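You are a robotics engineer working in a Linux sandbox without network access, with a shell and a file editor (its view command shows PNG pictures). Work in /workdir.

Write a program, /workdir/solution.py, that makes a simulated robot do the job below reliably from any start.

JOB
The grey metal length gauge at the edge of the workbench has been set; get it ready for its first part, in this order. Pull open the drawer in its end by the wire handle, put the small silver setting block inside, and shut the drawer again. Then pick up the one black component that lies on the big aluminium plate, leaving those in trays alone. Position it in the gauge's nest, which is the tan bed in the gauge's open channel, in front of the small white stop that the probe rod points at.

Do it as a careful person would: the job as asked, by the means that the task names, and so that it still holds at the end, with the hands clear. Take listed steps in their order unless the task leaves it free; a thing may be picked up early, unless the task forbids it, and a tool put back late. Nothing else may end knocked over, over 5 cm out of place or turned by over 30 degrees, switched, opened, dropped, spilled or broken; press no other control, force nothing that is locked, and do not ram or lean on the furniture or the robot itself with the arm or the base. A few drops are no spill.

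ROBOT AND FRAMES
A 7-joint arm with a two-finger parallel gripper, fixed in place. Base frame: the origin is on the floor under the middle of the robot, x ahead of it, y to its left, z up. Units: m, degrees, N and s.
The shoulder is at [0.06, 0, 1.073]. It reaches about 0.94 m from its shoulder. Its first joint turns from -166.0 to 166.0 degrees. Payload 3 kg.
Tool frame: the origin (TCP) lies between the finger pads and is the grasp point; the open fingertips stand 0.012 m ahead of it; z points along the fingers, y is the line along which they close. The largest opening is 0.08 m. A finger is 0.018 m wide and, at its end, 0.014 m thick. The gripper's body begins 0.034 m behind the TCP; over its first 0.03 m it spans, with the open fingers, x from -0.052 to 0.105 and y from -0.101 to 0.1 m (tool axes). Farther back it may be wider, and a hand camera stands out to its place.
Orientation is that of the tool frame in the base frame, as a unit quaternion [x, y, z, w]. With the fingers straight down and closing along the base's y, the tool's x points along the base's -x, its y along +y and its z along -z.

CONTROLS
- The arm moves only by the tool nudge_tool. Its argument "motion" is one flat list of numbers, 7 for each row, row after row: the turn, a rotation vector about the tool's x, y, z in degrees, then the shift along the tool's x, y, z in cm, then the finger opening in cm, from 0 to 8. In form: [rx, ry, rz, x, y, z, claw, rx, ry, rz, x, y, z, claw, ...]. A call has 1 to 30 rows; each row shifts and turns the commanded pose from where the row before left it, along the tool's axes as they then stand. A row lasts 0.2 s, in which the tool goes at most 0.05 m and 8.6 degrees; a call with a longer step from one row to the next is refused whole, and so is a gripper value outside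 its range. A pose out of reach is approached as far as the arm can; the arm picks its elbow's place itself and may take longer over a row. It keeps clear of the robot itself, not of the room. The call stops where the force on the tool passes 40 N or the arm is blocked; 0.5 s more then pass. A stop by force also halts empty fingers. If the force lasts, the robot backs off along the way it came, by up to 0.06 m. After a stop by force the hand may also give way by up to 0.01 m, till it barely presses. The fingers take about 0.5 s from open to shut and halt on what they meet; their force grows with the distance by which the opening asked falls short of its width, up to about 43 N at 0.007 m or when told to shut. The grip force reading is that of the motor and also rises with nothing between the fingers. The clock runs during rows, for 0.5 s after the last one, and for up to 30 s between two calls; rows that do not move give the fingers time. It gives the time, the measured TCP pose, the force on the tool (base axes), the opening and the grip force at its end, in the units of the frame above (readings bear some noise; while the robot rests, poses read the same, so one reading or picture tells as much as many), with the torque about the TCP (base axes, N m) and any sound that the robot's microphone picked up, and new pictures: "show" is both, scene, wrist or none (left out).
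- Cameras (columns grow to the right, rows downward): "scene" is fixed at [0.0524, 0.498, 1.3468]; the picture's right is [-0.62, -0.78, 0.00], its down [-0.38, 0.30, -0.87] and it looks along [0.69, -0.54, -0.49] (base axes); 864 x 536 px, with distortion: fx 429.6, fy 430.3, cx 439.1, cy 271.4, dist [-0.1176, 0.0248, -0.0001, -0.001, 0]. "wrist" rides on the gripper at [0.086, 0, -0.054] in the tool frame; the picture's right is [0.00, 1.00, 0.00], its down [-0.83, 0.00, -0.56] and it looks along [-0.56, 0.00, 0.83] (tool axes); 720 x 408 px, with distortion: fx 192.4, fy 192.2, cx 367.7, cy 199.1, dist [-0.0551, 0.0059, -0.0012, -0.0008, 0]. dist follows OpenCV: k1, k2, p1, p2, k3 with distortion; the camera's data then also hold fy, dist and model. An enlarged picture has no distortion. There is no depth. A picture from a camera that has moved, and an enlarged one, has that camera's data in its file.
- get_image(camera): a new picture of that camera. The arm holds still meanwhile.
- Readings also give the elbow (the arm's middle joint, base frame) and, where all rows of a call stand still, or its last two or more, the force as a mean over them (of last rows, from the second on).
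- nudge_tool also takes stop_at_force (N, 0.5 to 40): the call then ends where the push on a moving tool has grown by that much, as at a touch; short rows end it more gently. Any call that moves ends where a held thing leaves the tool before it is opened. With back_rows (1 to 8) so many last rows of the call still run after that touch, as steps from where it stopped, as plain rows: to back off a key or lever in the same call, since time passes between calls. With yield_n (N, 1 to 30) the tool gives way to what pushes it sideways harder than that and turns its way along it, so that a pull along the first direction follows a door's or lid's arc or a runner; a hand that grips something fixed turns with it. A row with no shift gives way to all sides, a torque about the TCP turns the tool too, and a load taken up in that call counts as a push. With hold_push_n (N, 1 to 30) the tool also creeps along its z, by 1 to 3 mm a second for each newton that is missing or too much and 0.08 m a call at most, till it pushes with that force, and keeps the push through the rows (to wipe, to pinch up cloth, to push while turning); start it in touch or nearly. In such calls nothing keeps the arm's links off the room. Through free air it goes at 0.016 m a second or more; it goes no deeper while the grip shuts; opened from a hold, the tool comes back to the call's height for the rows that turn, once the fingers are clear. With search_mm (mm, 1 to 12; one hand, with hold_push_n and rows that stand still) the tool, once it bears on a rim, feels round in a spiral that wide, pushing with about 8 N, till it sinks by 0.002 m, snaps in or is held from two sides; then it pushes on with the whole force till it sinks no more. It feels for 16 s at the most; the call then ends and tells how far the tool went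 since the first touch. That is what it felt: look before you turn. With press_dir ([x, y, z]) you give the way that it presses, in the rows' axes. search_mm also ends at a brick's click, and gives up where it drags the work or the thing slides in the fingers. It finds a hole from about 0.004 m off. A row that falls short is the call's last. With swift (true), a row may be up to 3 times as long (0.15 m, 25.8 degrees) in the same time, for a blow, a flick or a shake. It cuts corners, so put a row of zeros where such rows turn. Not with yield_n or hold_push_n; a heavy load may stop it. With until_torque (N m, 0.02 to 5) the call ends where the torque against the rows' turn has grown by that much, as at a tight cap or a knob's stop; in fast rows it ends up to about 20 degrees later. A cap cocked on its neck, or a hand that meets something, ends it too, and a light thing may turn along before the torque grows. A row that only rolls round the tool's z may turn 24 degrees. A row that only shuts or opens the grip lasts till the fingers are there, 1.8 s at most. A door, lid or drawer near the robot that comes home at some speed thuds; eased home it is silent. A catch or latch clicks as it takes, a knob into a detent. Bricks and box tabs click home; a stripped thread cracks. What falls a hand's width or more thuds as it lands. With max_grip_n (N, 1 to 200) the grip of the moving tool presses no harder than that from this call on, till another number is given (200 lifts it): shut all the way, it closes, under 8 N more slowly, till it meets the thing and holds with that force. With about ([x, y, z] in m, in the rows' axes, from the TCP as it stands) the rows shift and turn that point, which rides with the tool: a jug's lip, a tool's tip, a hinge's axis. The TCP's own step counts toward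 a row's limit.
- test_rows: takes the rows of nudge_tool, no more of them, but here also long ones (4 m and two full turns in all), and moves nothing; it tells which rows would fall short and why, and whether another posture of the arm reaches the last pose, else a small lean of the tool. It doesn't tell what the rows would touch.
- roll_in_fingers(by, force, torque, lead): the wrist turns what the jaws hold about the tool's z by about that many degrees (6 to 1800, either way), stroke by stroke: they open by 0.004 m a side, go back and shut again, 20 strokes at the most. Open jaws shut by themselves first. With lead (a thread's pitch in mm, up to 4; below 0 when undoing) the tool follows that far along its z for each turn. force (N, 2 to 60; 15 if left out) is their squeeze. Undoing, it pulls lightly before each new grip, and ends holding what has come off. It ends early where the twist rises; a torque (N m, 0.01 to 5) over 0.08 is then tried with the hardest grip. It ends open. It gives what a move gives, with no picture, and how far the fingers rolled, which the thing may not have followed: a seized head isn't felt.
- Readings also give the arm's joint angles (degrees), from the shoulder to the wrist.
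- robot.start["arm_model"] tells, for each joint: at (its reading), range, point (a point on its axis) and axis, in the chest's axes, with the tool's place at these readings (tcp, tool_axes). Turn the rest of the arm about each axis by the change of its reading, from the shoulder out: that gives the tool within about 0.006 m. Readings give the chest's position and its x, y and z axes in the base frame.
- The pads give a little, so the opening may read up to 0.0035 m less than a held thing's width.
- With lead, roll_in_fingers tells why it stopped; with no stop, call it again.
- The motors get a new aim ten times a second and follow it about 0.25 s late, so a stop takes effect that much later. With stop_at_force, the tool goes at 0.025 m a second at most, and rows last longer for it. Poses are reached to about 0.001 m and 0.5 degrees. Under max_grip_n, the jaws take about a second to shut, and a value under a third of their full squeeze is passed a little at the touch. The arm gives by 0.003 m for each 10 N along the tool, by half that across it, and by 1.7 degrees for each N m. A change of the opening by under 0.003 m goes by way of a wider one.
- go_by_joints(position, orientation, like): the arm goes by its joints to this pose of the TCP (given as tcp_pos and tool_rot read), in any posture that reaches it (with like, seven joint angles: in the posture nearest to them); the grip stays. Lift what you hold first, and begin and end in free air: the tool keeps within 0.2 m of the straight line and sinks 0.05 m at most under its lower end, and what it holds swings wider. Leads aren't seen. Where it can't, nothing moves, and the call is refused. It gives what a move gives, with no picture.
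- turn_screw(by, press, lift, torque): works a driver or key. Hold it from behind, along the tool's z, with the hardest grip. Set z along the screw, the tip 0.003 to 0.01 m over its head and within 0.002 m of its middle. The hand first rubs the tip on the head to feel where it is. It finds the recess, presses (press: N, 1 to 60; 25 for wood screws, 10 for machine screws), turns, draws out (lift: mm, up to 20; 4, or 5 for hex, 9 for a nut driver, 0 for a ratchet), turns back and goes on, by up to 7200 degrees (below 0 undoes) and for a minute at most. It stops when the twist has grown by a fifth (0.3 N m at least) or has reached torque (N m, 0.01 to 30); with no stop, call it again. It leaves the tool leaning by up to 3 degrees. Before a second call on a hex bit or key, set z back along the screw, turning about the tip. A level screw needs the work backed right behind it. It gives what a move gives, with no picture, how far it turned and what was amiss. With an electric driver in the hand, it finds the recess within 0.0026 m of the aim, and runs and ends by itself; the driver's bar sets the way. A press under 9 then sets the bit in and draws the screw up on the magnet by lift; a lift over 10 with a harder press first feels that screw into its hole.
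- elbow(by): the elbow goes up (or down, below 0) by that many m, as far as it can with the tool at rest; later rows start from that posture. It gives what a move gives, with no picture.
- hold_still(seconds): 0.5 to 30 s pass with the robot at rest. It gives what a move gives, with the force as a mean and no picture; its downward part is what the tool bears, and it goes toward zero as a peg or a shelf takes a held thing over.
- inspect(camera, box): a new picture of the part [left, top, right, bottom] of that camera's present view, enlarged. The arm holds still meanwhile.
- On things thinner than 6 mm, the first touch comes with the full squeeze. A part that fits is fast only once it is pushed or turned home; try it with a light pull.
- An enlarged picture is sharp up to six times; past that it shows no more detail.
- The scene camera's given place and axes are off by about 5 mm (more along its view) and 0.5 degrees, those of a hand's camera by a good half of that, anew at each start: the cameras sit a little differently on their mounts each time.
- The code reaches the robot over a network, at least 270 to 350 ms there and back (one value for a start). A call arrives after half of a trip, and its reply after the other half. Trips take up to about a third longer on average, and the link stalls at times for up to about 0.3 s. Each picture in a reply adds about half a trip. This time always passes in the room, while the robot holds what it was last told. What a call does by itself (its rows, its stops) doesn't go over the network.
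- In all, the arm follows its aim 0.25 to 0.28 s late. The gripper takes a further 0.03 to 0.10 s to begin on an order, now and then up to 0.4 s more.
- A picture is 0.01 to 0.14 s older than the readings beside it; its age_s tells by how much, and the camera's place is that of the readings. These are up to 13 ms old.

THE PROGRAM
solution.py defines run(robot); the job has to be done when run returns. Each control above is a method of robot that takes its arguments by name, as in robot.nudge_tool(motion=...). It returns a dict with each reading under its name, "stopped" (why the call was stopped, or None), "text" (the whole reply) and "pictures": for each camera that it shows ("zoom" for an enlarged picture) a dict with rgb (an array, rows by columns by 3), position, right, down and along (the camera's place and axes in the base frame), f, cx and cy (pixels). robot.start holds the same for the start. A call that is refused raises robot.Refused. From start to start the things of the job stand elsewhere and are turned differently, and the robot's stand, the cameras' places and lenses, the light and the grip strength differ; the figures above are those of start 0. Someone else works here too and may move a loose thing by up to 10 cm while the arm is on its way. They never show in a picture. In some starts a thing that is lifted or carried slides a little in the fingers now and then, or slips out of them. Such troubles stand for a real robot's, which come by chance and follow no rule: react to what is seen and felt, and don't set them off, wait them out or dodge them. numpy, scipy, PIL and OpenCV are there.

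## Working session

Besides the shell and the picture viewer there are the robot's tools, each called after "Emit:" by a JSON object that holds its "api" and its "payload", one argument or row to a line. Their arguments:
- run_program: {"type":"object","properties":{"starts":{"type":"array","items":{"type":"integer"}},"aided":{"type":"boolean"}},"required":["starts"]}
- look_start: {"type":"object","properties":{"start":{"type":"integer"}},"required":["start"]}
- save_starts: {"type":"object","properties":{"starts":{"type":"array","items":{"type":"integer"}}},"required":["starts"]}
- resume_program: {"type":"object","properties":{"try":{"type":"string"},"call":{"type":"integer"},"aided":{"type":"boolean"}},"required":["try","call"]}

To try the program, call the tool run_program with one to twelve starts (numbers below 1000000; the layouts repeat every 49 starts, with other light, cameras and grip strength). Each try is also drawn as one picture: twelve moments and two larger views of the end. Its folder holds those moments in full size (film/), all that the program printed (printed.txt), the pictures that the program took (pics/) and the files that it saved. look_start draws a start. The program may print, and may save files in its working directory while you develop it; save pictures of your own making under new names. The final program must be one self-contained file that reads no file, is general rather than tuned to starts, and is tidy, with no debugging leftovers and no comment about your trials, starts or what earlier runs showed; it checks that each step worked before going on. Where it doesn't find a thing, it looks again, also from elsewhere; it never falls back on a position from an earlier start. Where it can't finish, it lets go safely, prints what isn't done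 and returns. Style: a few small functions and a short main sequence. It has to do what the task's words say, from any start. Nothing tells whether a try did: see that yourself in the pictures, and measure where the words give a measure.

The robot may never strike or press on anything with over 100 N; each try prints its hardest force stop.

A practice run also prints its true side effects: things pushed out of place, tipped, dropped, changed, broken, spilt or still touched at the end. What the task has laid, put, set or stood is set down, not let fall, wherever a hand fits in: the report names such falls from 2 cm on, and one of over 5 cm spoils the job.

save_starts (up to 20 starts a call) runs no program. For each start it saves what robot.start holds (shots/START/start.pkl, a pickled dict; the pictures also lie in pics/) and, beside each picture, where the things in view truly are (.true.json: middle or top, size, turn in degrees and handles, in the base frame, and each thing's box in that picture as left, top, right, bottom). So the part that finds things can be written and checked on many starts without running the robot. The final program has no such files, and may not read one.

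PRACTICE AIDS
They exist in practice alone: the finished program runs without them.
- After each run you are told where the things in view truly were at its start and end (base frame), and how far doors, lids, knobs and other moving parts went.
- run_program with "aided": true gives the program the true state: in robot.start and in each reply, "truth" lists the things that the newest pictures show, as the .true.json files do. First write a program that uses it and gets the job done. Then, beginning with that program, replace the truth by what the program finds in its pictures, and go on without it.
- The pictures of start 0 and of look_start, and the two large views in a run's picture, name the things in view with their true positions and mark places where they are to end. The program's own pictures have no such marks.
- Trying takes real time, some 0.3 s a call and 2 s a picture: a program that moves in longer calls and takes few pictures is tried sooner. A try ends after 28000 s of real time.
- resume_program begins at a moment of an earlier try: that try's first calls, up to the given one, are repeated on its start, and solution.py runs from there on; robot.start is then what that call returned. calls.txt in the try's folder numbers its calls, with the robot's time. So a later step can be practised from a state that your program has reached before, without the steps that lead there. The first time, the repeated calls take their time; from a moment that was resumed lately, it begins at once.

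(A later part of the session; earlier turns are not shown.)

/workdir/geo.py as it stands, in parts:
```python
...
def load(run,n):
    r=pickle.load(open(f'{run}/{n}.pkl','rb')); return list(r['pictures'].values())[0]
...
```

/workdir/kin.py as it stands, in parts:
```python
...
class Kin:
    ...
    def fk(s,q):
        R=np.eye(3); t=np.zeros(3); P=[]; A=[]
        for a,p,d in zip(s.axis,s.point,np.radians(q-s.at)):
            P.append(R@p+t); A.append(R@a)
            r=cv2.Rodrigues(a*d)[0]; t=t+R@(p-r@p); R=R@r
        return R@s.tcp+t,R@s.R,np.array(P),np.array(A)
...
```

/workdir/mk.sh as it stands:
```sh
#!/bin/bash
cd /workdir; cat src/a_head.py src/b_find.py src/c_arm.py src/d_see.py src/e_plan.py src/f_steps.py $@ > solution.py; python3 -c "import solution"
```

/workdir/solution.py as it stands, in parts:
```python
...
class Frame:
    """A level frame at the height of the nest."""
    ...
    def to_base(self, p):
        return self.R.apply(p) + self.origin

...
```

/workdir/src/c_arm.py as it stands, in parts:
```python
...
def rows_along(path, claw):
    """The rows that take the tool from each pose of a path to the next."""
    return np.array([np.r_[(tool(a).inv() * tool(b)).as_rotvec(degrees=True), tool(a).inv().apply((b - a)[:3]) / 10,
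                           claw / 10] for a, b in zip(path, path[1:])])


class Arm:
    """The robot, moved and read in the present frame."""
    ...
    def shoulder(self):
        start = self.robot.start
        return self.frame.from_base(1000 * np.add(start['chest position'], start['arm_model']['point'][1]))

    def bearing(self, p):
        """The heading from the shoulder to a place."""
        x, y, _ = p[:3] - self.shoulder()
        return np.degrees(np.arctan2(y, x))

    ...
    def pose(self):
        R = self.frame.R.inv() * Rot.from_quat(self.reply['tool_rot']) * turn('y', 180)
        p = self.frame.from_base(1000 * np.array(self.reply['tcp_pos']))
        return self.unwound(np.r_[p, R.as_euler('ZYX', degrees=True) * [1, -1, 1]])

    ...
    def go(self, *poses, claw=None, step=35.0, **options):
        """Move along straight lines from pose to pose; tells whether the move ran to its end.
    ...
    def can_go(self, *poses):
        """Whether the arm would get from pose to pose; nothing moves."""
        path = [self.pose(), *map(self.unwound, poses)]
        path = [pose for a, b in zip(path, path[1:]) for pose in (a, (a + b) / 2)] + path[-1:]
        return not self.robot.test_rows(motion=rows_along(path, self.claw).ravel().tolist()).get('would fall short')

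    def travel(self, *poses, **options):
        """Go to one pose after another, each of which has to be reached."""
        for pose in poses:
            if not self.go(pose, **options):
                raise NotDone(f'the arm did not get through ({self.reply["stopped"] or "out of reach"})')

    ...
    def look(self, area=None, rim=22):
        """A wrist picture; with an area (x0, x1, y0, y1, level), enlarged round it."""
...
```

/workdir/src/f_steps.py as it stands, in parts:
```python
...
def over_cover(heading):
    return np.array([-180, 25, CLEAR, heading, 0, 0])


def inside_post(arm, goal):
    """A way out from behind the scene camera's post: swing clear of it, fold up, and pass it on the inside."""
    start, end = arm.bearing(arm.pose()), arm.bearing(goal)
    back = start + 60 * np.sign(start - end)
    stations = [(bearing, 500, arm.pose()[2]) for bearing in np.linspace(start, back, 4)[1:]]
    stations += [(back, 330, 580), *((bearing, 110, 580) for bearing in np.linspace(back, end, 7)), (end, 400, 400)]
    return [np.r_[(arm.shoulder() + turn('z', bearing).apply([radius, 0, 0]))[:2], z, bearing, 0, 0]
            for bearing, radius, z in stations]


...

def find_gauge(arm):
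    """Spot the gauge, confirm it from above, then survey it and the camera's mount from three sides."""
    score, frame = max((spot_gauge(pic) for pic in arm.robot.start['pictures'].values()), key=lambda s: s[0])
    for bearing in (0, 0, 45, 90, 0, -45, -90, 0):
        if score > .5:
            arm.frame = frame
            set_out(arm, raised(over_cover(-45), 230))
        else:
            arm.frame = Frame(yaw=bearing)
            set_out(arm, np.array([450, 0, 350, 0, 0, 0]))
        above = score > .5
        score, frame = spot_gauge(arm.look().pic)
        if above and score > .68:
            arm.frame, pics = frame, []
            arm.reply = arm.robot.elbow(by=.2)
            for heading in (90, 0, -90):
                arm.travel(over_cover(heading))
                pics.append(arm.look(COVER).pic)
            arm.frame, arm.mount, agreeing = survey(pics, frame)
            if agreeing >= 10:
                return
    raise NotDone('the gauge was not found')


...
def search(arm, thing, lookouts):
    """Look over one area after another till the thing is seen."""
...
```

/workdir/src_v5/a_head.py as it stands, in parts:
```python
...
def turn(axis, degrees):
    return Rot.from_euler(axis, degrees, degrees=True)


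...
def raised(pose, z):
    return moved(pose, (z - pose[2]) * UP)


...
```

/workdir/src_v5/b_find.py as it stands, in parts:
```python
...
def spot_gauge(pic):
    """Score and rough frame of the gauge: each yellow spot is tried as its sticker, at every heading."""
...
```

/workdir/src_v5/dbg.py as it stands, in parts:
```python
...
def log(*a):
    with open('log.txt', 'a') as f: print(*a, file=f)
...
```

View /workdir/v/room.png

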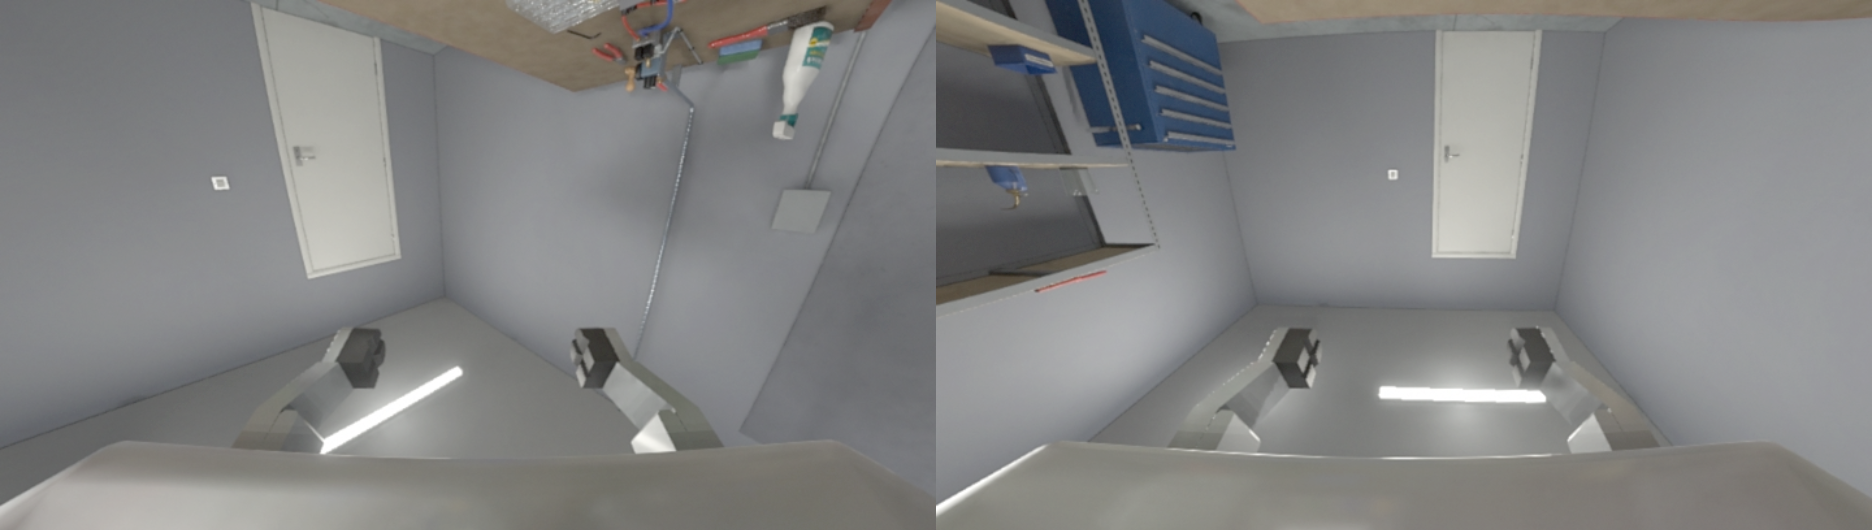

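```bash
cd /workdir && cat > src/x_post.py <<'E'

def _run(robot):
    arm = Arm(robot)
    for P in ((520, 250, 400, -60, 20, 0), (480, 220, 470, -90, 55, 0), (450, 150, 470, -90, 50, 0)):
        print(arm.go(np.array(P, float)), arm.pose().round(), arm.reply['stopped']); arm.look()
E
./mk.sh src/dbg.py src/x_post.py
```

```text
(no output)
```

Emit:
{"api": "run_program", "payload": {
  "starts": [28]
}}

```text
start 28: the program ran to its end; ended at 10 s after 6 calls; force stops 0; side effects: none; picture: runs/058_start28/film.png
truly, at the start (base frame, m): gauge drawer middle [0.131, 0.504, 0.79], slid to 0.0 (shut 0.0, open 0.15); setting block middle [0.164, 0.494, 0.837], turned 61.0 degrees; finished component middle [0.355, 0.785, 0.868], turned -148.0 degrees; gauge nest top [0.155, 0.7, 0.832], turned 90.0 degrees; reset button middle [0.367, 0.266, 0.837], slid to -0.0 (shut 0.0, open 0.004); gauge button middle [0.367, 0.217, 0.837], slid to -0.0 (shut 0.0, open 0.004); nip button middle [0.367, 0.167, 0.837], slid to -0.0 (shut 0.0, open 0.004); second left bristle tips middle [0.483, 0.535, 0.928], slid to -0.0 (shut 0.0, open 0.028); first far bristle tips middle [0.454, 0.55, 0.928], slid to -0.0 (shut 0.0, open 0.028); first left bristle tips middle [0.517, 0.531, 0.928], slid to -0.0 (shut 0.0, open 0.028); second left bristle tuft middle [0.483, 0.535, 0.896], turned to 0.0 degrees (shut 0.0, open 50.0); bench power switch middle [0.367, 0.114, 0.84], turned to 90.0 degrees (shut 0.0, open 90.0); far nipper jaw middle [0.483, 0.582, 0.951], turned to 7.0 degrees (shut 0.0, open 7.0); first far bristle tuft middle [0.454, 0.55, 0.895], turned to -0.0 degrees (shut 0.0, open 50.0); finished component middle [0.374, 0.503, 0.841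], turned 89.0 degrees; second far bristle tips middle [0.448, 0.581, 0.928], slid to -0.0 (shut 0.0, open 0.028)
truly, at the end (base frame, m): gauge drawer middle [0.131, 0.504, 0.79], slid to 0.0 (shut 0.0, open 0.15); setting block middle [0.164, 0.494, 0.837], turned 61.0 degrees; finished component middle [0.355, 0.785, 0.868], turned -148.0 degrees; gauge nest top [0.155, 0.7, 0.832], turned 90.0 degrees
truly, parts that move: gauge drawer slides from 0 (shut) to 150 (open) mm: 0 at the start, 0 to 0 on the way, 0 at the end; reset button slides from 0 (shut) to 4 (open) mm: -0 at the start, -0 to -0 on the way, -0 at the end; gauge button slides from 0 (shut) to 4 (open) mm: -0 at the start, -0 to -0 on the way, -0 at the end; nip button slides from 0 (shut) to 4 (open) mm: -0 at the start, -0 to -0 on the way, -0 at the end; second left bristle tips slides from 0 (shut) to 28 (open) mm: -0 at the start, -0 to -0 on the way, -0 at the end; first far bristle tips slides from 0 (shut) to 28 (open) mm: -0 at the start, -0 to -0 on the way, -0 at the end; first left bristle tips slides from 0 (shut) to 28 (open) mm: -0 at the start, -0 to -0 on the way, -0 at the end; second left bristle tuft turns from 0 (shut) to 50 (open) degrees: 0 at the start, 0 to 0 on the way, 0 at the end
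True [521. 250. 402. -60.  20.   0.] None
True [481. 220. 471. -90.  55.   0.] None
True [449. 150. 470. -89.  50.  -0.] None
```

```bash
cd /workdir && d=$(ls -d runs/*_start28 | tail -1); grep -v miss $d/log.txt | cut -c1-200; python3 - $d <<'E'
import cv2,glob,sys,numpy as np
fs=sorted(glob.glob(sys.argv[1]+'/pics/*_wrist.png'))
ims=[cv2.resize(cv2.imread(f),None,fx=1.3,fy=1.3)[::-1,::-1] for f in fs[2:4]]
ims=[(255*(i/255.)**.6).astype(np.uint8) for i in ims]
cv2.imwrite('v/room.png',np.hstack(ims))
E
```

```text
  [1] nudge t3 [520.6 249.7 402.2] [-60.1  19.9   0.2] F [ 0.2 -0.5  0.3] w80.1/0 [ 28  -6   7 103 -19  85  97]  
  [2] pic 1 _run
  [3] nudge t7 [481.2 220.2 470.9] [-90.2  55.    0.2] F [ 1.7 -0.3  0. ] w80.1/0 [ 80   8 -37  84 -41 124 119]  
  [4] pic 2 _run
  [5] nudge t9 [449.2 150.1 470. ] [-89.3  50.2  -0.3] F [ 0.3  0.4 -0.7] w80.1/0 [ 145   24 -119  103  -27  108  105]  
  [6] pic 3 _run
```

View /workdir/v/room.png

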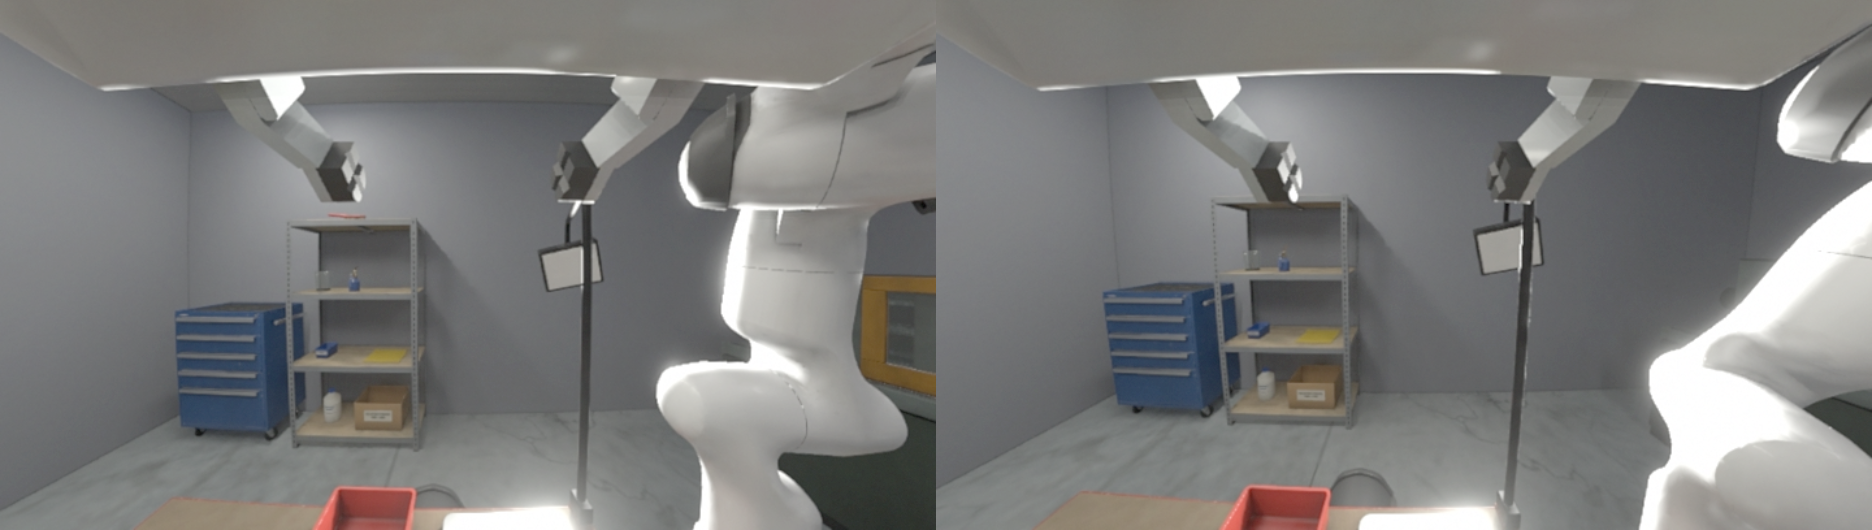

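```bash
cd /workdir && cat > src/x_post.py <<'E'

def _way(arm, goal, r, z, pitch, mid):
    start = arm.bearing(arm.pose())
    side = np.sign(start - arm.bearing(goal))
    st = [(swing, 500, arm.pose()[2], 0) for swing in (20, 40, 60)] + [(60, *mid)]
    st += [(swing, r, z, pitch) for swing in range(60, -91, -30)] + [(-90, *mid), (-90, 450, 350, 0)]
    return [np.r_[(arm.shoulder() + turn('z', start + side * s).apply([rad, 0, 0]))[:2], zz, start + side * s, p, 0] for s, rad, zz, p in st]

def _run(robot):
    import re
    arm = Arm(robot)
    score, arm.frame = max((spot_gauge(pic) for pic in arm.robot.start['pictures'].values()), key=lambda s: s[0])
    goal = raised(over_cover(-45), 230)
    def test(poses):
        path = [arm.pose(), *map(arm.unwound, poses)]
        path = [pose for a, b in zip(path, path[1:]) for pose in (a, (a + b) / 2)] + path[-1:]
        r = robot.test_rows(motion=rows_along(path, 80).ravel().tolist()).get('would fall short')
        return 'ok' if not r else re.search(r'row (\d+)', r).group(1) + ('' if 'body' in r else '*')
    d = test([goal]); print('direct', d)
    if d != 'ok':
      for mid in ((480, 650, 35), (500, 600, 20)):
        res = []
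        for r, z, p in ((400, 915, 70), (440, 900, 70), (480, 880, 70), (440, 850, 60), (420, 800, 50), (420, 980, 90)):
            try: res.append(test(_way(arm, goal, r, z, p, mid) + [goal]))
            except robot.Refused as e: res.append(str(e)[:60])
        print(mid, res)
E
./mk.sh src/dbg.py src/x_post.py
```

```text
(no output)
```

Emit:
{"api": "run_program", "payload": {
  "starts": [6055,10269,11348,11414,10661,10416]
}}

```text
start 6055: the program ran to its end; ended at 6 s after 13 calls; force stops 0; side effects: none; picture: runs/059_start6055/film.png
truly, at the start (base frame, m): gauge drawer middle [0.131, 0.504, 0.79], slid to 0.0 (shut 0.0, open 0.15); setting block middle [0.164, 0.494, 0.837], turned 61.0 degrees; finished component middle [0.355, 0.785, 0.868], turned -148.0 degrees; gauge nest top [0.155, 0.7, 0.832], turned 90.0 degrees
truly, at the end (base frame, m): gauge drawer middle [0.131, 0.504, 0.79], slid to 0.0 (shut 0.0, open 0.15); setting block middle [0.164, 0.494, 0.837], turned 61.0 degrees; finished component middle [0.355, 0.785, 0.868], turned -148.0 degrees; gauge nest top [0.155, 0.7, 0.832], turned 90.0 degrees
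truly, parts that move: gauge drawer slides from 0 (shut) to 150 (open) mm: 0 at the start, 0 to 0 on the way, 0 at the end
direct 1
(480, 650, 35) ['ok', 'ok', '16', 'ok', '13', 'ok']
(500, 600, 20) ['ok', 'ok', '16', 'ok', '13', 'ok']

start 10269: the program ran to its end; ended at 5 s after 13 calls; force stops 0; side effects: none; picture: runs/059_start10269/film.png
truly, at the start (base frame, m): gauge drawer middle [0.131, 0.504, 0.79], slid to 0.0 (shut 0.0, open 0.15); setting block middle [0.164, 0.494, 0.837], turned 61.0 degrees; finished component middle [0.355, 0.785, 0.868], turned -148.0 degrees; gauge nest top [0.155, 0.7, 0.832], turned 90.0 degrees
truly, at the end (base frame, m): gauge drawer middle [0.131, 0.504, 0.79], slid to 0.0 (shut 0.0, open 0.15); setting block middle [0.164, 0.494, 0.837], turned 61.0 degrees; finished component middle [0.355, 0.785, 0.868], turned -148.0 degrees; gauge nest top [0.155, 0.7, 0.832], turned 90.0 degrees
truly, parts that move: gauge drawer slides from 0 (shut) to 150 (open) mm: 0 at the start, 0 to 0 on the way, 0 at the end
direct 1
(480, 650, 35) ['ok', 'ok', 'ok', 'ok', '13', 'ok']
(500, 600, 20) ['ok', 'ok', 'ok', 'ok', '13', 'ok']

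start 11348: the program ran to its end; ended at 1 s after 1 calls; force stops 0; side effects: none; picture: runs/059_start11348/film.png
truly, at the start (base frame, m): gauge drawer middle [0.193, -0.59, 0.79], slid to 0.0 (shut 0.0, open 0.15); setting block middle [0.255, -0.648, 0.837], turned 65.0 degrees; finished component middle [0.173, -0.878, 0.868], turned -44.0 degrees; gauge nest top [0.315, -0.746, 0.832], turned -45.0 degrees; bench power switch middle [-0.249, -0.482, 0.84], turned to 90.0 degrees (shut 0.0, open 90.0); nip button middle [-0.212, -0.519, 0.837], slid to -0.0 (shut 0.0, open 0.004); gauge button middle [-0.177, -0.554, 0.837], slid to -0.0 (shut 0.0, open 0.004); reset button middle [-0.142, -0.589, 0.837], slid to -0.0 (shut 0.0, open 0.004); parts scale middle [-0.389, -0.389, 0.789], turned -45.0 degrees; parts scale tare button middle [-0.411, -0.489, 0.799], slid to -0.0 (shut 0.0, open 0.002); ink pad middle [-0.308, -0.598, 0.788], turned -45.0 degrees
truly, at the end (base frame, m): gauge drawer middle [0.193, -0.59, 0.79], slid to 0.0 (shut 0.0, open 0.15); setting block middle [0.255, -0.648, 0.837], turned 65.0 degrees; finished component middle [0.173, -0.878, 0.868], turned -44.0 degrees; gauge nest top [0.315, -0.746, 0.832], turned -45.0 degrees; bench power switch middle [-0.249, -0.482, 0.84], turned to 90.0 degrees (shut 0.0, open 90.0); nip button middle [-0.212, -0.519, 0.837], slid to -0.0 (shut 0.0, open 0.004); gauge button middle [-0.177, -0.554, 0.837], slid to -0.0 (shut 0.0, open 0.004); reset button middle [-0.142, -0.589, 0.837], slid to -0.0 (shut 0.0, open 0.004); parts scale middle [-0.389, -0.389, 0.789], turned -45.0 degrees; parts scale tare button middle [-0.411, -0.489, 0.799], slid to -0.0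 (shut 0.0, open 0.002); ink pad middle [-0.308, -0.598, 0.788], turned -45.0 degrees
truly, parts that move: gauge drawer slides from 0 (shut) to 150 (open) mm: 0 at the start, 0 to 0 on the way, 0 at the end; bench power switch turns from 0 (shut) to 90 (open) degrees: 90 at the start, 90 to 90 on the way, 90 at the end; nip button slides from 0 (shut) to 4 (open) mm: -0 at the start, -0 to -0 on the way, -0 at the end; gauge button slides from 0 (shut) to 4 (open) mm: -0 at the start, -0 to -0 on the way, -0 at the end; reset button slides from 0 (shut) to 4 (open) mm: -0 at the start, -0 to -0 on the way, -0 at the end; parts scale tare button slides from 0 (shut) to 2 (open) mm: -0 at the start, -0 to -0 on the way, -0 at the end
direct ok

start 11414: the program ran to its end; ended at 1 s after 1 calls; force stops 0; side effects: none; picture: runs/059_start11414/film.png
truly, at the start (base frame, m): gauge drawer middle [0.228, -0.555, 0.79], slid to 0.0 (shut 0.0, open 0.15); setting block middle [0.188, -0.587, 0.837], turned 149.0 degrees; finished component middle [0.274, -0.779, 0.868], turned -52.0 degrees; gauge nest top [0.35, -0.711, 0.832], turned -45.0 degrees; bench power switch middle [-0.214, -0.446, 0.84], turned to 90.0 degrees (shut 0.0, open 90.0); nip button middle [-0.177, -0.484, 0.837], slid to -0.0 (shut 0.0, open 0.004); gauge button middle [-0.141, -0.519, 0.837], slid to -0.0 (shut 0.0, open 0.004); reset button middle [-0.107, -0.553, 0.837], slid to -0.0 (shut 0.0, open 0.004); parts scale middle [-0.354, -0.354, 0.789], turned -45.0 degrees; parts scale tare button middle [-0.375, -0.453, 0.799], slid to -0.0 (shut 0.0, open 0.002); ink pad middle [-0.272, -0.562, 0.788], turned -45.0 degrees; raw component middle [-0.153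, -0.667, 0.787], turned -42.0 degrees; raw component middle [-0.19, -0.704, 0.787], turned -38.0 degrees; raw component middle [-0.11, -0.696, 0.787], turned -45.0 degrees; good bin middle [-0.46, -0.587, 0.81], turned -43.0 degrees
truly, at the end (base frame, m): gauge drawer middle [0.228, -0.555, 0.79], slid to 0.0 (shut 0.0, open 0.15); setting block middle [0.188, -0.587, 0.837], turned 149.0 degrees; finished component middle [0.274, -0.779, 0.868], turned -52.0 degrees; gauge nest top [0.35, -0.711, 0.832], turned -45.0 degrees; bench power switch middle [-0.214, -0.446, 0.84], turned to 90.0 degrees (shut 0.0, open 90.0); nip button middle [-0.177, -0.484, 0.837], slid to -0.0 (shut 0.0, open 0.004); gauge button middle [-0.141, -0.519, 0.837], slid to -0.0 (shut 0.0, open 0.004); reset button middle [-0.107, -0.553, 0.837], slid to -0.0 (shut 0.0, open 0.004); parts scale middle [-0.354, -0.354, 0.789], turned -45.0 degrees; parts scale tare button middle [-0.375, -0.453, 0.799], slid to -0.0 (shut 0.0, open 0.002); ink pad middle [-0.272, -0.562, 0.788], turned -45.0 degrees; raw component middle [-0.153, -0.667, 0.787], turned -42.0 degrees; raw component middle [-0.19, -0.704, 0.787], turned -38.0 degrees; raw component middle [-0.11, -0.696, 0.787], turned -45.0 degrees; good bin middle [-0.46, -0.587, 0.81], turned -43.0 degrees
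truly, parts that move: gauge drawer slides from 0 (shut) to 150 (open) mm: 0 at the start, 0 to 0 on the way, 0 at the end; bench power switch turns from 0 (shut) to 90 (open) degrees: 90 at the start, 90 to 90 on the way, 90 at the end; nip button slides from 0 (shut) to 4 (open) mm: -0 at the start, -0 to -0 on the way, -0 at the end; gauge button slides from 0 (shut) to 4 (open) mm: -0 at the start, -0 to -0 on the way, -0 at the end; reset button slides from 0 (shut) to 4 (open) mm: -0 at the start, -0 to -0 on the way, -0 at the end; parts scale tare button slides from 0 (shut) to 2 (open) mm: -0 at the start, -0 to -0 on the way, -0 at the end
direct ok

start 10661: the program ran to its end; ended at 1 s after 1 calls; force stops 0; side effects: none; picture: runs/059_start10661/film.png
truly, at the start (base frame, m): gauge drawer middle [0.131, 0.504, 0.79], slid to 0.0 (shut 0.0, open 0.15); setting block middle [0.164, 0.494, 0.837], turned 61.0 degrees; finished component middle [0.355, 0.785, 0.868], turned -148.0 degrees; gauge nest top [0.155, 0.7, 0.832], turned 90.0 degrees; steel rod middle [0.135, 0.621, 0.836], turned 90.0 degrees; thin air tube middle [0.045, 0.702, 0.821]; finished component middle [0.245, 0.535, 0.824], turned 90.0 degrees; finished component middle [0.245, 0.568, 0.807], turned 91.0 degrees
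truly, at the end (base frame, m): gauge drawer middle [0.131, 0.504, 0.79], slid to 0.0 (shut 0.0, open 0.15); setting block middle [0.164, 0.494, 0.837], turned 61.0 degrees; finished component middle [0.355, 0.785, 0.868], turned -148.0 degrees; gauge nest top [0.155, 0.7, 0.832], turned 90.0 degrees; steel rod middle [0.135, 0.621, 0.836], turned 90.0 degrees; thin air tube middle [0.045, 0.702, 0.821]; finished component middle [0.245, 0.535, 0.824], turned 90.0 degrees; finished component middle [0.245, 0.568, 0.807], turned 91.0 degrees
truly, parts that move: gauge drawer slides from 0 (shut) to 150 (open) mm: 0 at the start, 0 to 0 on the way, 0 at the end
direct ok

start 10416: the program ran to its end; ended at 1 s after 1 calls; force stops 0; side effects: none; picture: runs/059_start10416/film.png
truly, at the start (base frame, m): gauge drawer middle [0.131, 0.504, 0.79], slid to 0.0 (shut 0.0, open 0.15); setting block middle [0.164, 0.494, 0.837], turned 61.0 degrees; finished component middle [0.355, 0.785, 0.868], turned -148.0 degrees; gauge nest top [0.155, 0.7, 0.832], turned 90.0 degrees; steel rod middle [0.135, 0.621, 0.836], turned 90.0 degrees; finished component middle [0.246, 0.535, 0.824], turned 90.0 degrees; finished component middle [0.246, 0.535, 0.807], turned 90.0 degrees; finished component middle [0.288, 0.502, 0.824], turned 89.0 degrees; finished component middle [0.246, 0.568, 0.807], turned 91.0 degrees; thin air tube middle [0.046, 0.702, 0.821]; finished component middle [0.289, 0.535, 0.824], turned 91.0 degrees; finished component middle [0.289, 0.568, 0.824], turned 89.0 degrees
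truly, at the end (base frame, m): gauge drawer middle [0.131, 0.504, 0.79], slid to 0.0 (shut 0.0, open 0.15); setting block middle [0.164, 0.494, 0.837], turned 61.0 degrees; finished component middle [0.355, 0.785, 0.868], turned -148.0 degrees; gauge nest top [0.155, 0.7, 0.832], turned 90.0 degrees; steel rod middle [0.135, 0.621, 0.836], turned 90.0 degrees; finished component middle [0.246, 0.535, 0.824], turned 90.0 degrees; finished component middle [0.246, 0.535, 0.807], turned 90.0 degrees; finished component middle [0.288, 0.502, 0.824], turned 89.0 degrees; finished component middle [0.246, 0.568, 0.807], turned 91.0 degrees; thin air tube middle [0.046, 0.702, 0.821]; finished component middle [0.289, 0.535, 0.824], turned 91.0 degrees; finished component middle [0.289, 0.568, 0.824], turned 89.0 degrees
truly, parts that move: gauge drawer slides from 0 (shut) to 150 (open) mm: 0 at the start, 0 to 0 on the way, 0 at the end
direct ok
```

```bash
cd /workdir && python3 - <<'E'
p='src/f_steps.py'; s=open(p).read()
a=s.index('def inside_post'); b=s.index('def find_gauge')
s=s[:a]+'''def over_post(arm, goal):
    """A way out from behind the scene camera's post: swing clear of it, reach up, and pass over its top."""
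    here = arm.pose()
    start = arm.bearing(here)
    away = np.sign(start - arm.bearing(goal))
    stations = [*((swing, 500, here[2], 0) for swing in (20, 40, 60)), (60, 500, 600, 20),
                *((swing, 420, 940, 80) for swing in range(60, -91, -30)), (-90, 500, 600, 20), (-90, 450, 350, 0)]
    for swing, radius, z, pitch in stations:
        heading = start + away * swing
        x, y, _ = arm.shoulder() + turn('z', heading).apply([radius, 0, 0])
        yield np.array([x, y, z, heading, pitch, 0])


def set_out(arm, goal):
    """Go to a pose from wherever the hand hangs: straight if the robot's own body allows, else by a detour."""
    detour = list(over_post(arm, goal))
    if not arm.can_go(goal) and arm.can_go(*detour, goal):
        arm.travel(*detour)
    arm.go(goal)


'''+s[b:]
open(p,'w').write(s)
E
./mk.sh src/dbg.py
```

```text
(no output)
```

Emit:
{"api": "run_program", "payload": {
  "starts": [6055,10269,10509,10895]
}}

```text
start 6055: the program ran to its end; ended at 185 s after 85 calls; force stops 0; side effects: none; picture: runs/060_start6055/film.png
truly, at the start (base frame, m): gauge drawer middle [0.131, 0.504, 0.79], slid to 0.0 (shut 0.0, open 0.15); setting block middle [0.164, 0.494, 0.837], turned 61.0 degrees; finished component middle [0.355, 0.785, 0.868], turned -148.0 degrees; gauge nest top [0.155, 0.7, 0.832], turned 90.0 degrees
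truly, at the end (base frame, m): finished component middle [0.154, 0.699, 0.835], turned -179.0 degrees; gauge nest top [0.155, 0.7, 0.832], turned 90.0 degrees; steel rod middle [0.135, 0.621, 0.836], turned 90.0 degrees; gauge probe middle [0.155, 0.781, 0.836], slid to -0.0 (shut 0.0, open 0.036); thin air tube middle [0.046, 0.702, 0.821]; nylon shim middle [0.118, 0.859, 0.902], turned 90.0 degrees; nylon shim middle [0.118, 0.869, 0.902], turned 90.0 degrees; long nylon shim middle [0.158, 0.883, 0.902], turned 90.0 degrees; finished component middle [0.289, 0.601, 0.824], turned 90.0 degrees; finished component middle [0.288, 0.634, 0.807], turned 89.0 degrees; finished component middle [0.246, 0.568, 0.807], turned 91.0 degrees; finished component middle [0.289, 0.568, 0.824], turned 89.0 degrees; finished component middle [0.332, 0.634, 0.824], turned 91.0 degrees; blister tray middle [0.352, 0.568, 0.839], turned 90.0 degrees; blister tray middle [0.353, 0.568, 0.822], turned 90.0 degrees; finished component middle [0.374, 0.634, 0.807], turned 91.0 degrees
truly, parts that move: gauge drawer slides from 0 (shut) to 150 (open) mm: 0 at the start, 0 to 129 on the way, -0 at the end; reset button slides from 0 (shut) to 4 (open) mm: -0 at the start, -0 to -0 on the way, -0 at the end; gauge button slides from 0 (shut) to 4 (open) mm: -0 at the start, -0 to -0 on the way, -0 at the end; nip button slides from 0 (shut) to 4 (open) mm: -0 at the start, -0 to -0 on the way, -0 at the end; bench power switch turns from 0 (shut) to 90 (open) degrees: 90 at the start, 90 to 90 on the way, 90 at the end; second left bristle tips slides from 0 (shut) to 28 (open) mm: -0 at the start, -0 to -0 on the way, -0 at the end; first left bristle tips slides from 0 (shut) to 28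 (open) mm: -0 at the start, -0 to -0 on the way, -0 at the end; first far bristle tips slides from 0 (shut) to 28 (open) mm: -0 at the start, -0 to -0 on the way, -0 at the end

start 10269: the program ran to its end; ended at 199 s after 98 calls; force stops 0; side effects: none; picture: runs/060_start10269/film.png
truly, at the start (base frame, m): gauge drawer middle [0.131, 0.504, 0.79], slid to 0.0 (shut 0.0, open 0.15); setting block middle [0.164, 0.494, 0.837], turned 61.0 degrees; finished component middle [0.355, 0.785, 0.868], turned -148.0 degrees; gauge nest top [0.155, 0.7, 0.832], turned 90.0 degrees
truly, at the end (base frame, m): gauge drawer middle [0.131, 0.504, 0.79], slid to -0.0 (shut 0.0, open 0.15); finished component middle [0.156, 0.702, 0.835], turned -178.0 degrees; gauge nest top [0.155, 0.7, 0.832], turned 90.0 degrees; steel rod middle [0.135, 0.621, 0.836], turned 90.0 degrees; gauge probe middle [0.155, 0.781, 0.836], slid to -0.0 (shut 0.0, open 0.036); nylon shim middle [0.118, 0.859, 0.902], turned 90.0 degrees; thin air tube middle [0.046, 0.702, 0.821]; nylon shim middle [0.118, 0.869, 0.902], turned 90.0 degrees; long nylon shim middle [0.158, 0.883, 0.902], turned 90.0 degrees; finished component middle [0.289, 0.601, 0.824], turned 90.0 degrees; finished component middle [0.288, 0.634, 0.807], turned 89.0 degrees; finished component middle [0.246, 0.568, 0.807], turned 91.0 degrees; finished component middle [0.246, 0.535, 0.824], turned 90.0 degrees; finished component middle [0.289, 0.568, 0.824], turned 89.0 degrees; finished component middle [0.332, 0.634, 0.824], turned 91.0 degrees; finished component middle [0.289, 0.535, 0.824], turned 91.0 degrees
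truly, parts that move: gauge drawer slides from 0 (shut) to 150 (open) mm: 0 at the start, 0 to 129.7 on the way, -0 at the end; gauge button slides from 0 (shut) to 4 (open) mm: -0 at the start, -0 to -0 on the way, -0 at the end; reset button slides from 0 (shut) to 4 (open) mm: -0 at the start, -0 to -0 on the way, -0 at the end; nip button slides from 0 (shut) to 4 (open) mm: -0 at the start, -0 to -0 on the way, -0 at the end; bench power switch turns from 0 (shut) to 90 (open) degrees: 90 at the start, 90 to 90 on the way, 90 at the end; second left bristle tips slides from 0 (shut) to 28 (open) mm: -0 at the start, -0 to -0 on the way, -0 at the end; first left bristle tips slides from 0 (shut) to 28 (open) mm: -0 at the start, -0 to -0 on the way, -0 at the end; first far bristle tips slides from 0 (shut) to 28 (open) mm: -0 at the start, -0 to -0 on the way, -0 at the end

start 10509: the program ran to its end; ended at 197 s after 94 calls; force stops 0; side effects: none; picture: runs/060_start10509/film.png
truly, at the start (base frame, m): gauge drawer middle [0.131, 0.504, 0.79], slid to 0.0 (shut 0.0, open 0.15); setting block middle [0.164, 0.551, 0.837], turned -170.0 degrees; finished component middle [0.366, 0.775, 0.868], turned -73.0 degrees; gauge nest top [0.155, 0.7, 0.832], turned 90.0 degrees
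truly, at the end (base frame, m): gauge drawer middle [0.131, 0.504, 0.79], slid to -0.0 (shut 0.0, open 0.15); finished component middle [0.153, 0.698, 0.835], turned 2.0 degrees; gauge nest top [0.155, 0.7, 0.832], turned 90.0 degrees; steel rod middle [0.135, 0.621, 0.836], turned 90.0 degrees; gauge probe middle [0.155, 0.781, 0.836], slid to -0.0 (shut 0.0, open 0.036); thin air tube middle [0.045, 0.702, 0.821]; long nylon shim middle [0.157, 0.883, 0.902], turned 90.0 degrees; finished component middle [0.289, 0.601, 0.824], turned 90.0 degrees; finished component middle [0.288, 0.634, 0.807], turned 89.0 degrees; finished component middle [0.245, 0.568, 0.807], turned 91.0 degrees; finished component middle [0.288, 0.568, 0.824], turned 89.0 degrees; finished component middle [0.332, 0.634, 0.824], turned 91.0 degrees; blister tray middle [0.352, 0.569, 0.839], turned 90.0 degrees; blister tray middle [0.353, 0.568, 0.822], turned 90.0 degrees; finished component middle [0.374, 0.634, 0.807], turned 91.0 degrees; blister tray middle [0.353, 0.568, 0.805], turned 90.0 degrees
truly, parts that move: gauge drawer slides from 0 (shut) to 150 (open) mm: 0 at the start, 0 to 131.1 on the way, -0 at the end; gauge button slides from 0 (shut) to 4 (open) mm: -0 at the start, -0 to -0 on the way, -0 at the end; reset button slides from 0 (shut) to 4 (open) mm: -0 at the start, -0 to -0 on the way, -0 at the end; nip button slides from 0 (shut) to 4 (open) mm: -0 at the start, -0 to -0 on the way, -0 at the end; bench power switch turns from 0 (shut) to 90 (open) degrees: 90 at the start, 90 to 90 on the way, 90 at the end; second left bristle tips slides from 0 (shut) to 28 (open) mm: -0 at the start, -0 to -0 on the way, -0 at the end; first left bristle tips slides from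 0 (shut) to 28 (open) mm: -0 at the start, -0 to -0 on the way, -0 at the end; first far bristle tips slides from 0 (shut) to 28 (open) mm: -0 at the start, -0 to -0 on the way, -0 at the end

start 10895: the program ran to its end; ended at 229 s after 102 calls; force stops 0; side effects: none; picture: runs/060_start10895/film.png
truly, at the start (base frame, m): gauge drawer middle [0.161, 0.52, 0.79], slid to 0.0 (shut 0.0, open 0.15); setting block middle [0.124, 0.583, 0.837], turned 175.0 degrees; finished component middle [0.205, 0.849, 0.868], turned 113.0 degrees; gauge nest top [0.039, 0.675, 0.832], turned 135.0 degrees; thin air tube middle [-0.04, 0.599, 0.821]
truly, at the end (base frame, m): gauge drawer middle [0.161, 0.52, 0.79], slid to -0.0 (shut 0.0, open 0.15); finished component middle [0.037, 0.676, 0.835], turned 45.0 degrees; gauge nest top [0.039, 0.675, 0.832], turned 135.0 degrees; steel rod middle [0.081, 0.606, 0.836], turned 135.0 degrees; gauge probe middle [-0.018, 0.733, 0.836], slid to -0.0 (shut 0.0, open 0.036); nylon shim middle [-0.1, 0.762, 0.902], turned 135.0 degrees; thin air tube middle [-0.04, 0.599, 0.821]; nylon shim middle [-0.107, 0.768, 0.902], turned 135.0 degrees; long nylon shim middle [-0.088, 0.806, 0.902], turned 135.0 degrees; finished component middle [0.204, 0.7, 0.824], turned 135.0 degrees; finished component middle [0.18, 0.723, 0.807], turned 134.0 degrees; finished component middle [0.196, 0.646, 0.807], turned 136.0 degrees; finished component middle [0.227, 0.676, 0.824], turned 134.0 degrees; finished component middle [0.211, 0.754, 0.824], turned 136.0 degrees; blister tray middle [0.272, 0.722, 0.839], turned 135.0 degrees; finished component middle [0.281, 0.683, 0.824], turned 133.0 degrees
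truly, parts that move: gauge drawer slides from 0 (shut) to 150 (open) mm: 0 at the start, 0 to 131.1 on the way, -0 at the end; bench power switch turns from 0 (shut) to 90 (open) degrees: 90 at the start, 90 to 90 on the way, 90 at the end; nip button slides from 0 (shut) to 4 (open) mm: -0 at the start, -0 to -0 on the way, -0 at the end; gauge button slides from 0 (shut) to 4 (open) mm: -0 at the start, -0 to -0 on the way, -0 at the end; reset button slides from 0 (shut) to 4 (open) mm: -0 at the start, -0 to -0 on the way, -0 at the end; gauge probe slides from 0 (shut) to 36 (open) mm: -0 at the start, -0 to -0 on the way, -0 at the end; second far bristle tips slides from 0 (shut) to 28 (open) mm: -0 at the start, -0 to -0 on the way, -0 at the end; far nipper jaw turns from 0 (shut) to 7 (open) degrees: 7 at the start, 7 to 7 on the way, 7 at the end
```

```bash
cd /workdir && grep -v miss runs/060_start6055/log.txt | head -19 | cut -c1-140; python3 - <<'E'
import pickle,re,numpy as np
from kin import Kin
for s in (6055,10269,10509):
    k=Kin(pickle.load(open(f'shots/{s}/start.pkl','rb'))); m=[]
    for l in [l for l in open(f'runs/060_start{s}/log.txt') if 'nudge' in l][:14]:
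        q=np.array(re.findall(r'\[([^\]]*)\]',l)[-1].split(),float); x,R,P,A=k.fk(q)
        fore=P[4]-A[4]*.384
        m.append(min(np.hypot(*(p[:2]-[.234,-.125])) for p in (P[2],P[3],fore)))
    print(s,np.round(m,2))
E
cat sm.py | head -40
```

```text
  [3] nudge t6 [-394.9  489.1  241.3] [53.  -0.2 -0.1] F [ 0.3  0.4 -0.7] w79.9/0 [ 80 -16  59 127  15  62 -12]  
  [4] nudge t8 [-545.5  569.2  239.4] [72.5  0.2  0. ] F [-0.5  0.3  0.5] w79.9/0 [ 93 -20  65 127  20  63 -16]  
  [5] nudge t10 [-725.7  591.2  242.8] [92.7  0.1 -0. ] F [-0.1  1.3  0.6] w79.9/0 [108 -25  68 126  26  66 -19]  
  [6] nudge t13 [-722.8  595.5  600.6] [92.5 19.8  0.1] F [-0.4 -0.1 -0.6] w79.9/0 [111 -24  49  83  26  93 -16]  
  [7] nudge t16 [-720.3  510.6  937.3] [93.8 80.  -0.8] F [-0.4  1.  -1. ] w79.9/0 [114 -28  30  64  50  63 -20]  
  [8] nudge t18 [-506.1  464.5  937.9] [62.7 80.1  0.3] F [ 0.4 -1.1  0. ] w79.9/0 [100 -24  26  65  37  58 -16]  
  [9] nudge t20 [-347.6  318.3  941.7] [31.8 80.1  0.8] F [-0.1 -0.5 -0.9] w79.9/0 [ 84 -21  20  64  25  56 -10]  
  [10] nudge t23 [-279.1  113.1  941.1] [ 5.4 79.7 -2.9] F [0.4 0.1 0. ] w79.9/0 [ 72 -19  12  65  12  54  -6]  
  [11] nudge t25 [-327.  -102.9  939.4] [-28.2  79.9   0.9] F [ 0.7 -0.8 -0.5] w79.9/0 [ 60 -19   1  66   2  53  -1]  
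  [12] nudge t27 [-468.5 -260.6  938.8] [-59.6  79.9   2.6] F [-1.1  0.3  0.6] w79.9/0 [ 46 -19  -7  66  -8  53   4]  
  [13] nudge t30 [-428.  -332.2  604.2] [-57.3  20.1  -0.3] F [-0.3 -0.5  1.1] w79.9/0 [ 44 -13  -9  84  -3  89   2]  
  [14] nudge t32 [-456.5 -286.5  348.9] [-57.4  -0.   -0.1] F [ 0.  -0.2  1.1] w79.9/0 [ 45 -20 -10 124  -4  76   3]  
  [15] nudge t36 [-181.3   24.8  228.9] [-45.    0.    0.1] F [0.1 0.  0.3] w79.9/0 [ 63  -4  19 125   2  59  36]  
  [16] pic 1 find_gauge
  [17] elbow t38 [-181.5   28.1  228.9] [-45.    0.    0.1] F [0.2 0.6 0.1] w79.9/0 [ 63  -4  19 125   2  59  36]  
  [18] nudge t42 [-181.2   26.8  162.1] [90.3 -0.1  0. ] F [-0.7 -0.3 -0.5] w79.9/0 [ 63   1  20 130   0  50 -98]  
  [19] pic 2 find_gauge
  [20] nudge t46 [-180.5   25.1  164.4] [-0.5  0.1  0.1] F [ 0.   0.4 -0.3] w79.9/0 [ 62   1  20 129   0  50  -7]  
  [21] pic 3 find_gauge
6055 [0.19 0.17 0.13 0.13 0.11 0.15 0.19 0.21 0.21 0.21 0.2  0.19 0.21 0.22]
10269 [0.19 0.17 0.13 0.13 0.12 0.15 0.19 0.21 0.22 0.21 0.2  0.19 0.21 0.22]
10509 [0.19 0.16 0.13 0.13 0.12 0.16 0.19 0.21 0.22 0.21 0.2  0.2  0.21 0.22]
import sys,glob,re,numpy as np
M=[]
for n in sys.argv[1:]:
  for run in sorted(glob.glob(f'runs/{int(n):03d}_start*')):
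    L=open(run+'/log.txt').read().splitlines(); o=[]
    for i,l in enumerate(L):
        if 'miss' in l: M.append([float(x) for x in re.findall(r'-?[\d.]+',l)])
        if 'TRAY' in l: o.append('T'+l.split()[1][1:])
        if 'BED' in l: o.append('bed'+l.split()[1])
        if 'coarse' in l: sc=l.split()[1]
        if l.strip().startswith('locate'):
            t=l.split(']',1)[1] if not l.strip().startswith('[') else ''; w=re.findall(r"-?\d+\.?\d*",t)
            o.append(('B' if 'block' in l else 'C')+(f'({float(w[0]):.0f},{float(w[1]):.{1 if abs(float(w[1]))<6 else 0}f},{w[3]})' if w else '-')+sc[1:])
        if 'plan' in l and 'relocate' in ''.join(L[max(i-3,0):i]): o.append('g'+','.join(re.findall(r'-?\d+',l)[:4]))
        if 'stopped' in l and 'changed by as much' not in l: o.append('!!'+re.match(r'\s*(\[\d+\])',l)[1]+l[l.index('stopped'):].replace('stopped in row','r').replace('the held thing left the tool; the commanded pose is now the measured one','SLIP'+l[l.index(' t'):l.index(']',l.index(' t'))])[:90])
    print(run[5:],' '.join(o),open(run+'/printed.txt').read().strip())
M=np.array(M); print('miss std',M.std(0).round(2),'99%',np.percentile(abs(M),99,0).round(1))
```

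```bash
cd /workdir && python3 - <<'E'
import pickle,numpy as np
from solution import *
r=set()
for n in range(49):
    st=pickle.load(open(f'shots/{n}/start.pkl','rb'))
    s,f=max((spot_gauge(p) for p in st['pictures'].values()),key=lambda s:s[0])
    f=Frame(*f.origin[:2],round(f.yaw/45)*45)
    g=f.to_base([-180,25,0])/1000; b=np.degrees(np.arctan2(g[1],g[0]-.06))
    p=f.to_base([-825,-79,0])-[60,0,0]
    if abs(b)>55: print(n,int(b),f.yaw,'pole r',int(np.hypot(*p[:2])),'bearing',int(np.degrees(np.arctan2(p[1],p[0]))),end=' | ')
E
python3 - <<'E'
p='/workdir/src/f_steps.py'; s=open(p).read()
s=s.replace('''    stations = [*((swing, 500, here[2], 0) for swing in (20, 40, 60)), (60, 500, 600, 20),
                *((swing, 420, 940, 80) for swing in range(60, -91, -30)), (-90, 500, 600, 20), (-90, 450, 350, 0)]
''','''    stations = [*((swing, 560, here[2], 0) for swing in (18, 36, 54)), (54, 560, 600, 20),
                *((swing, 440, 930, 80) for swing in range(54, -91, -36)), (-90, 500, 600, 20), (-90, 450, 350, 0)]
''')
open(p,'w').write(s)
E
cat > src/x_post.py <<'E'

def _run(robot):
    arm = Arm(robot)
    try: find_gauge(arm); print('found', np.round(arm.reply['joint angles']), arm.reply['elbow'])
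    except NotDone as e: print(e)
E
./mk.sh src/dbg.py src/x_post.py
```

```text
4 -68 315 pole r 351 bearing -155 | 6 71 90 pole r 305 bearing -23 | 8 -68 315 pole r 351 bearing -154 | 9 -67 315 pole r 346 bearing -154 | 11 77 90 pole r 253 bearing -29 | 12 -75 315 pole r 431 bearing -151 | 13 -72 315 pole r 395 bearing -168 | 14 78 90 pole r 236 bearing -17 | 15 62 90 pole r 392 bearing -18 | 16 82 90 pole r 213 bearing -35 | 17 80 135 pole r 636 bearing 13 | 19 74 90 pole r 277 bearing -15 | 23 82 90 pole r 209 bearing -34 | 24 -71 315 pole r 386 bearing -169 | 28 82 90 pole r 208 bearing -35 | 29 -76 315 pole r 439 bearing -150 | 31 -67 315 pole r 343 bearing -154 | 32 76 90 pole r 276 bearing -37 | 35 75 90 pole r 284 bearing -38 | 37 75 90 pole r 267 bearing -28 | 38 72 90 pole r 297 bearing -24 | 39 72 90 pole r 294 bearing -25 | 40 67 90 pole r 360 bearing -38 | 42 69 90 pole r 329 bearing -15 | 46 -72 315 pole r 393 bearing -152 | 
```

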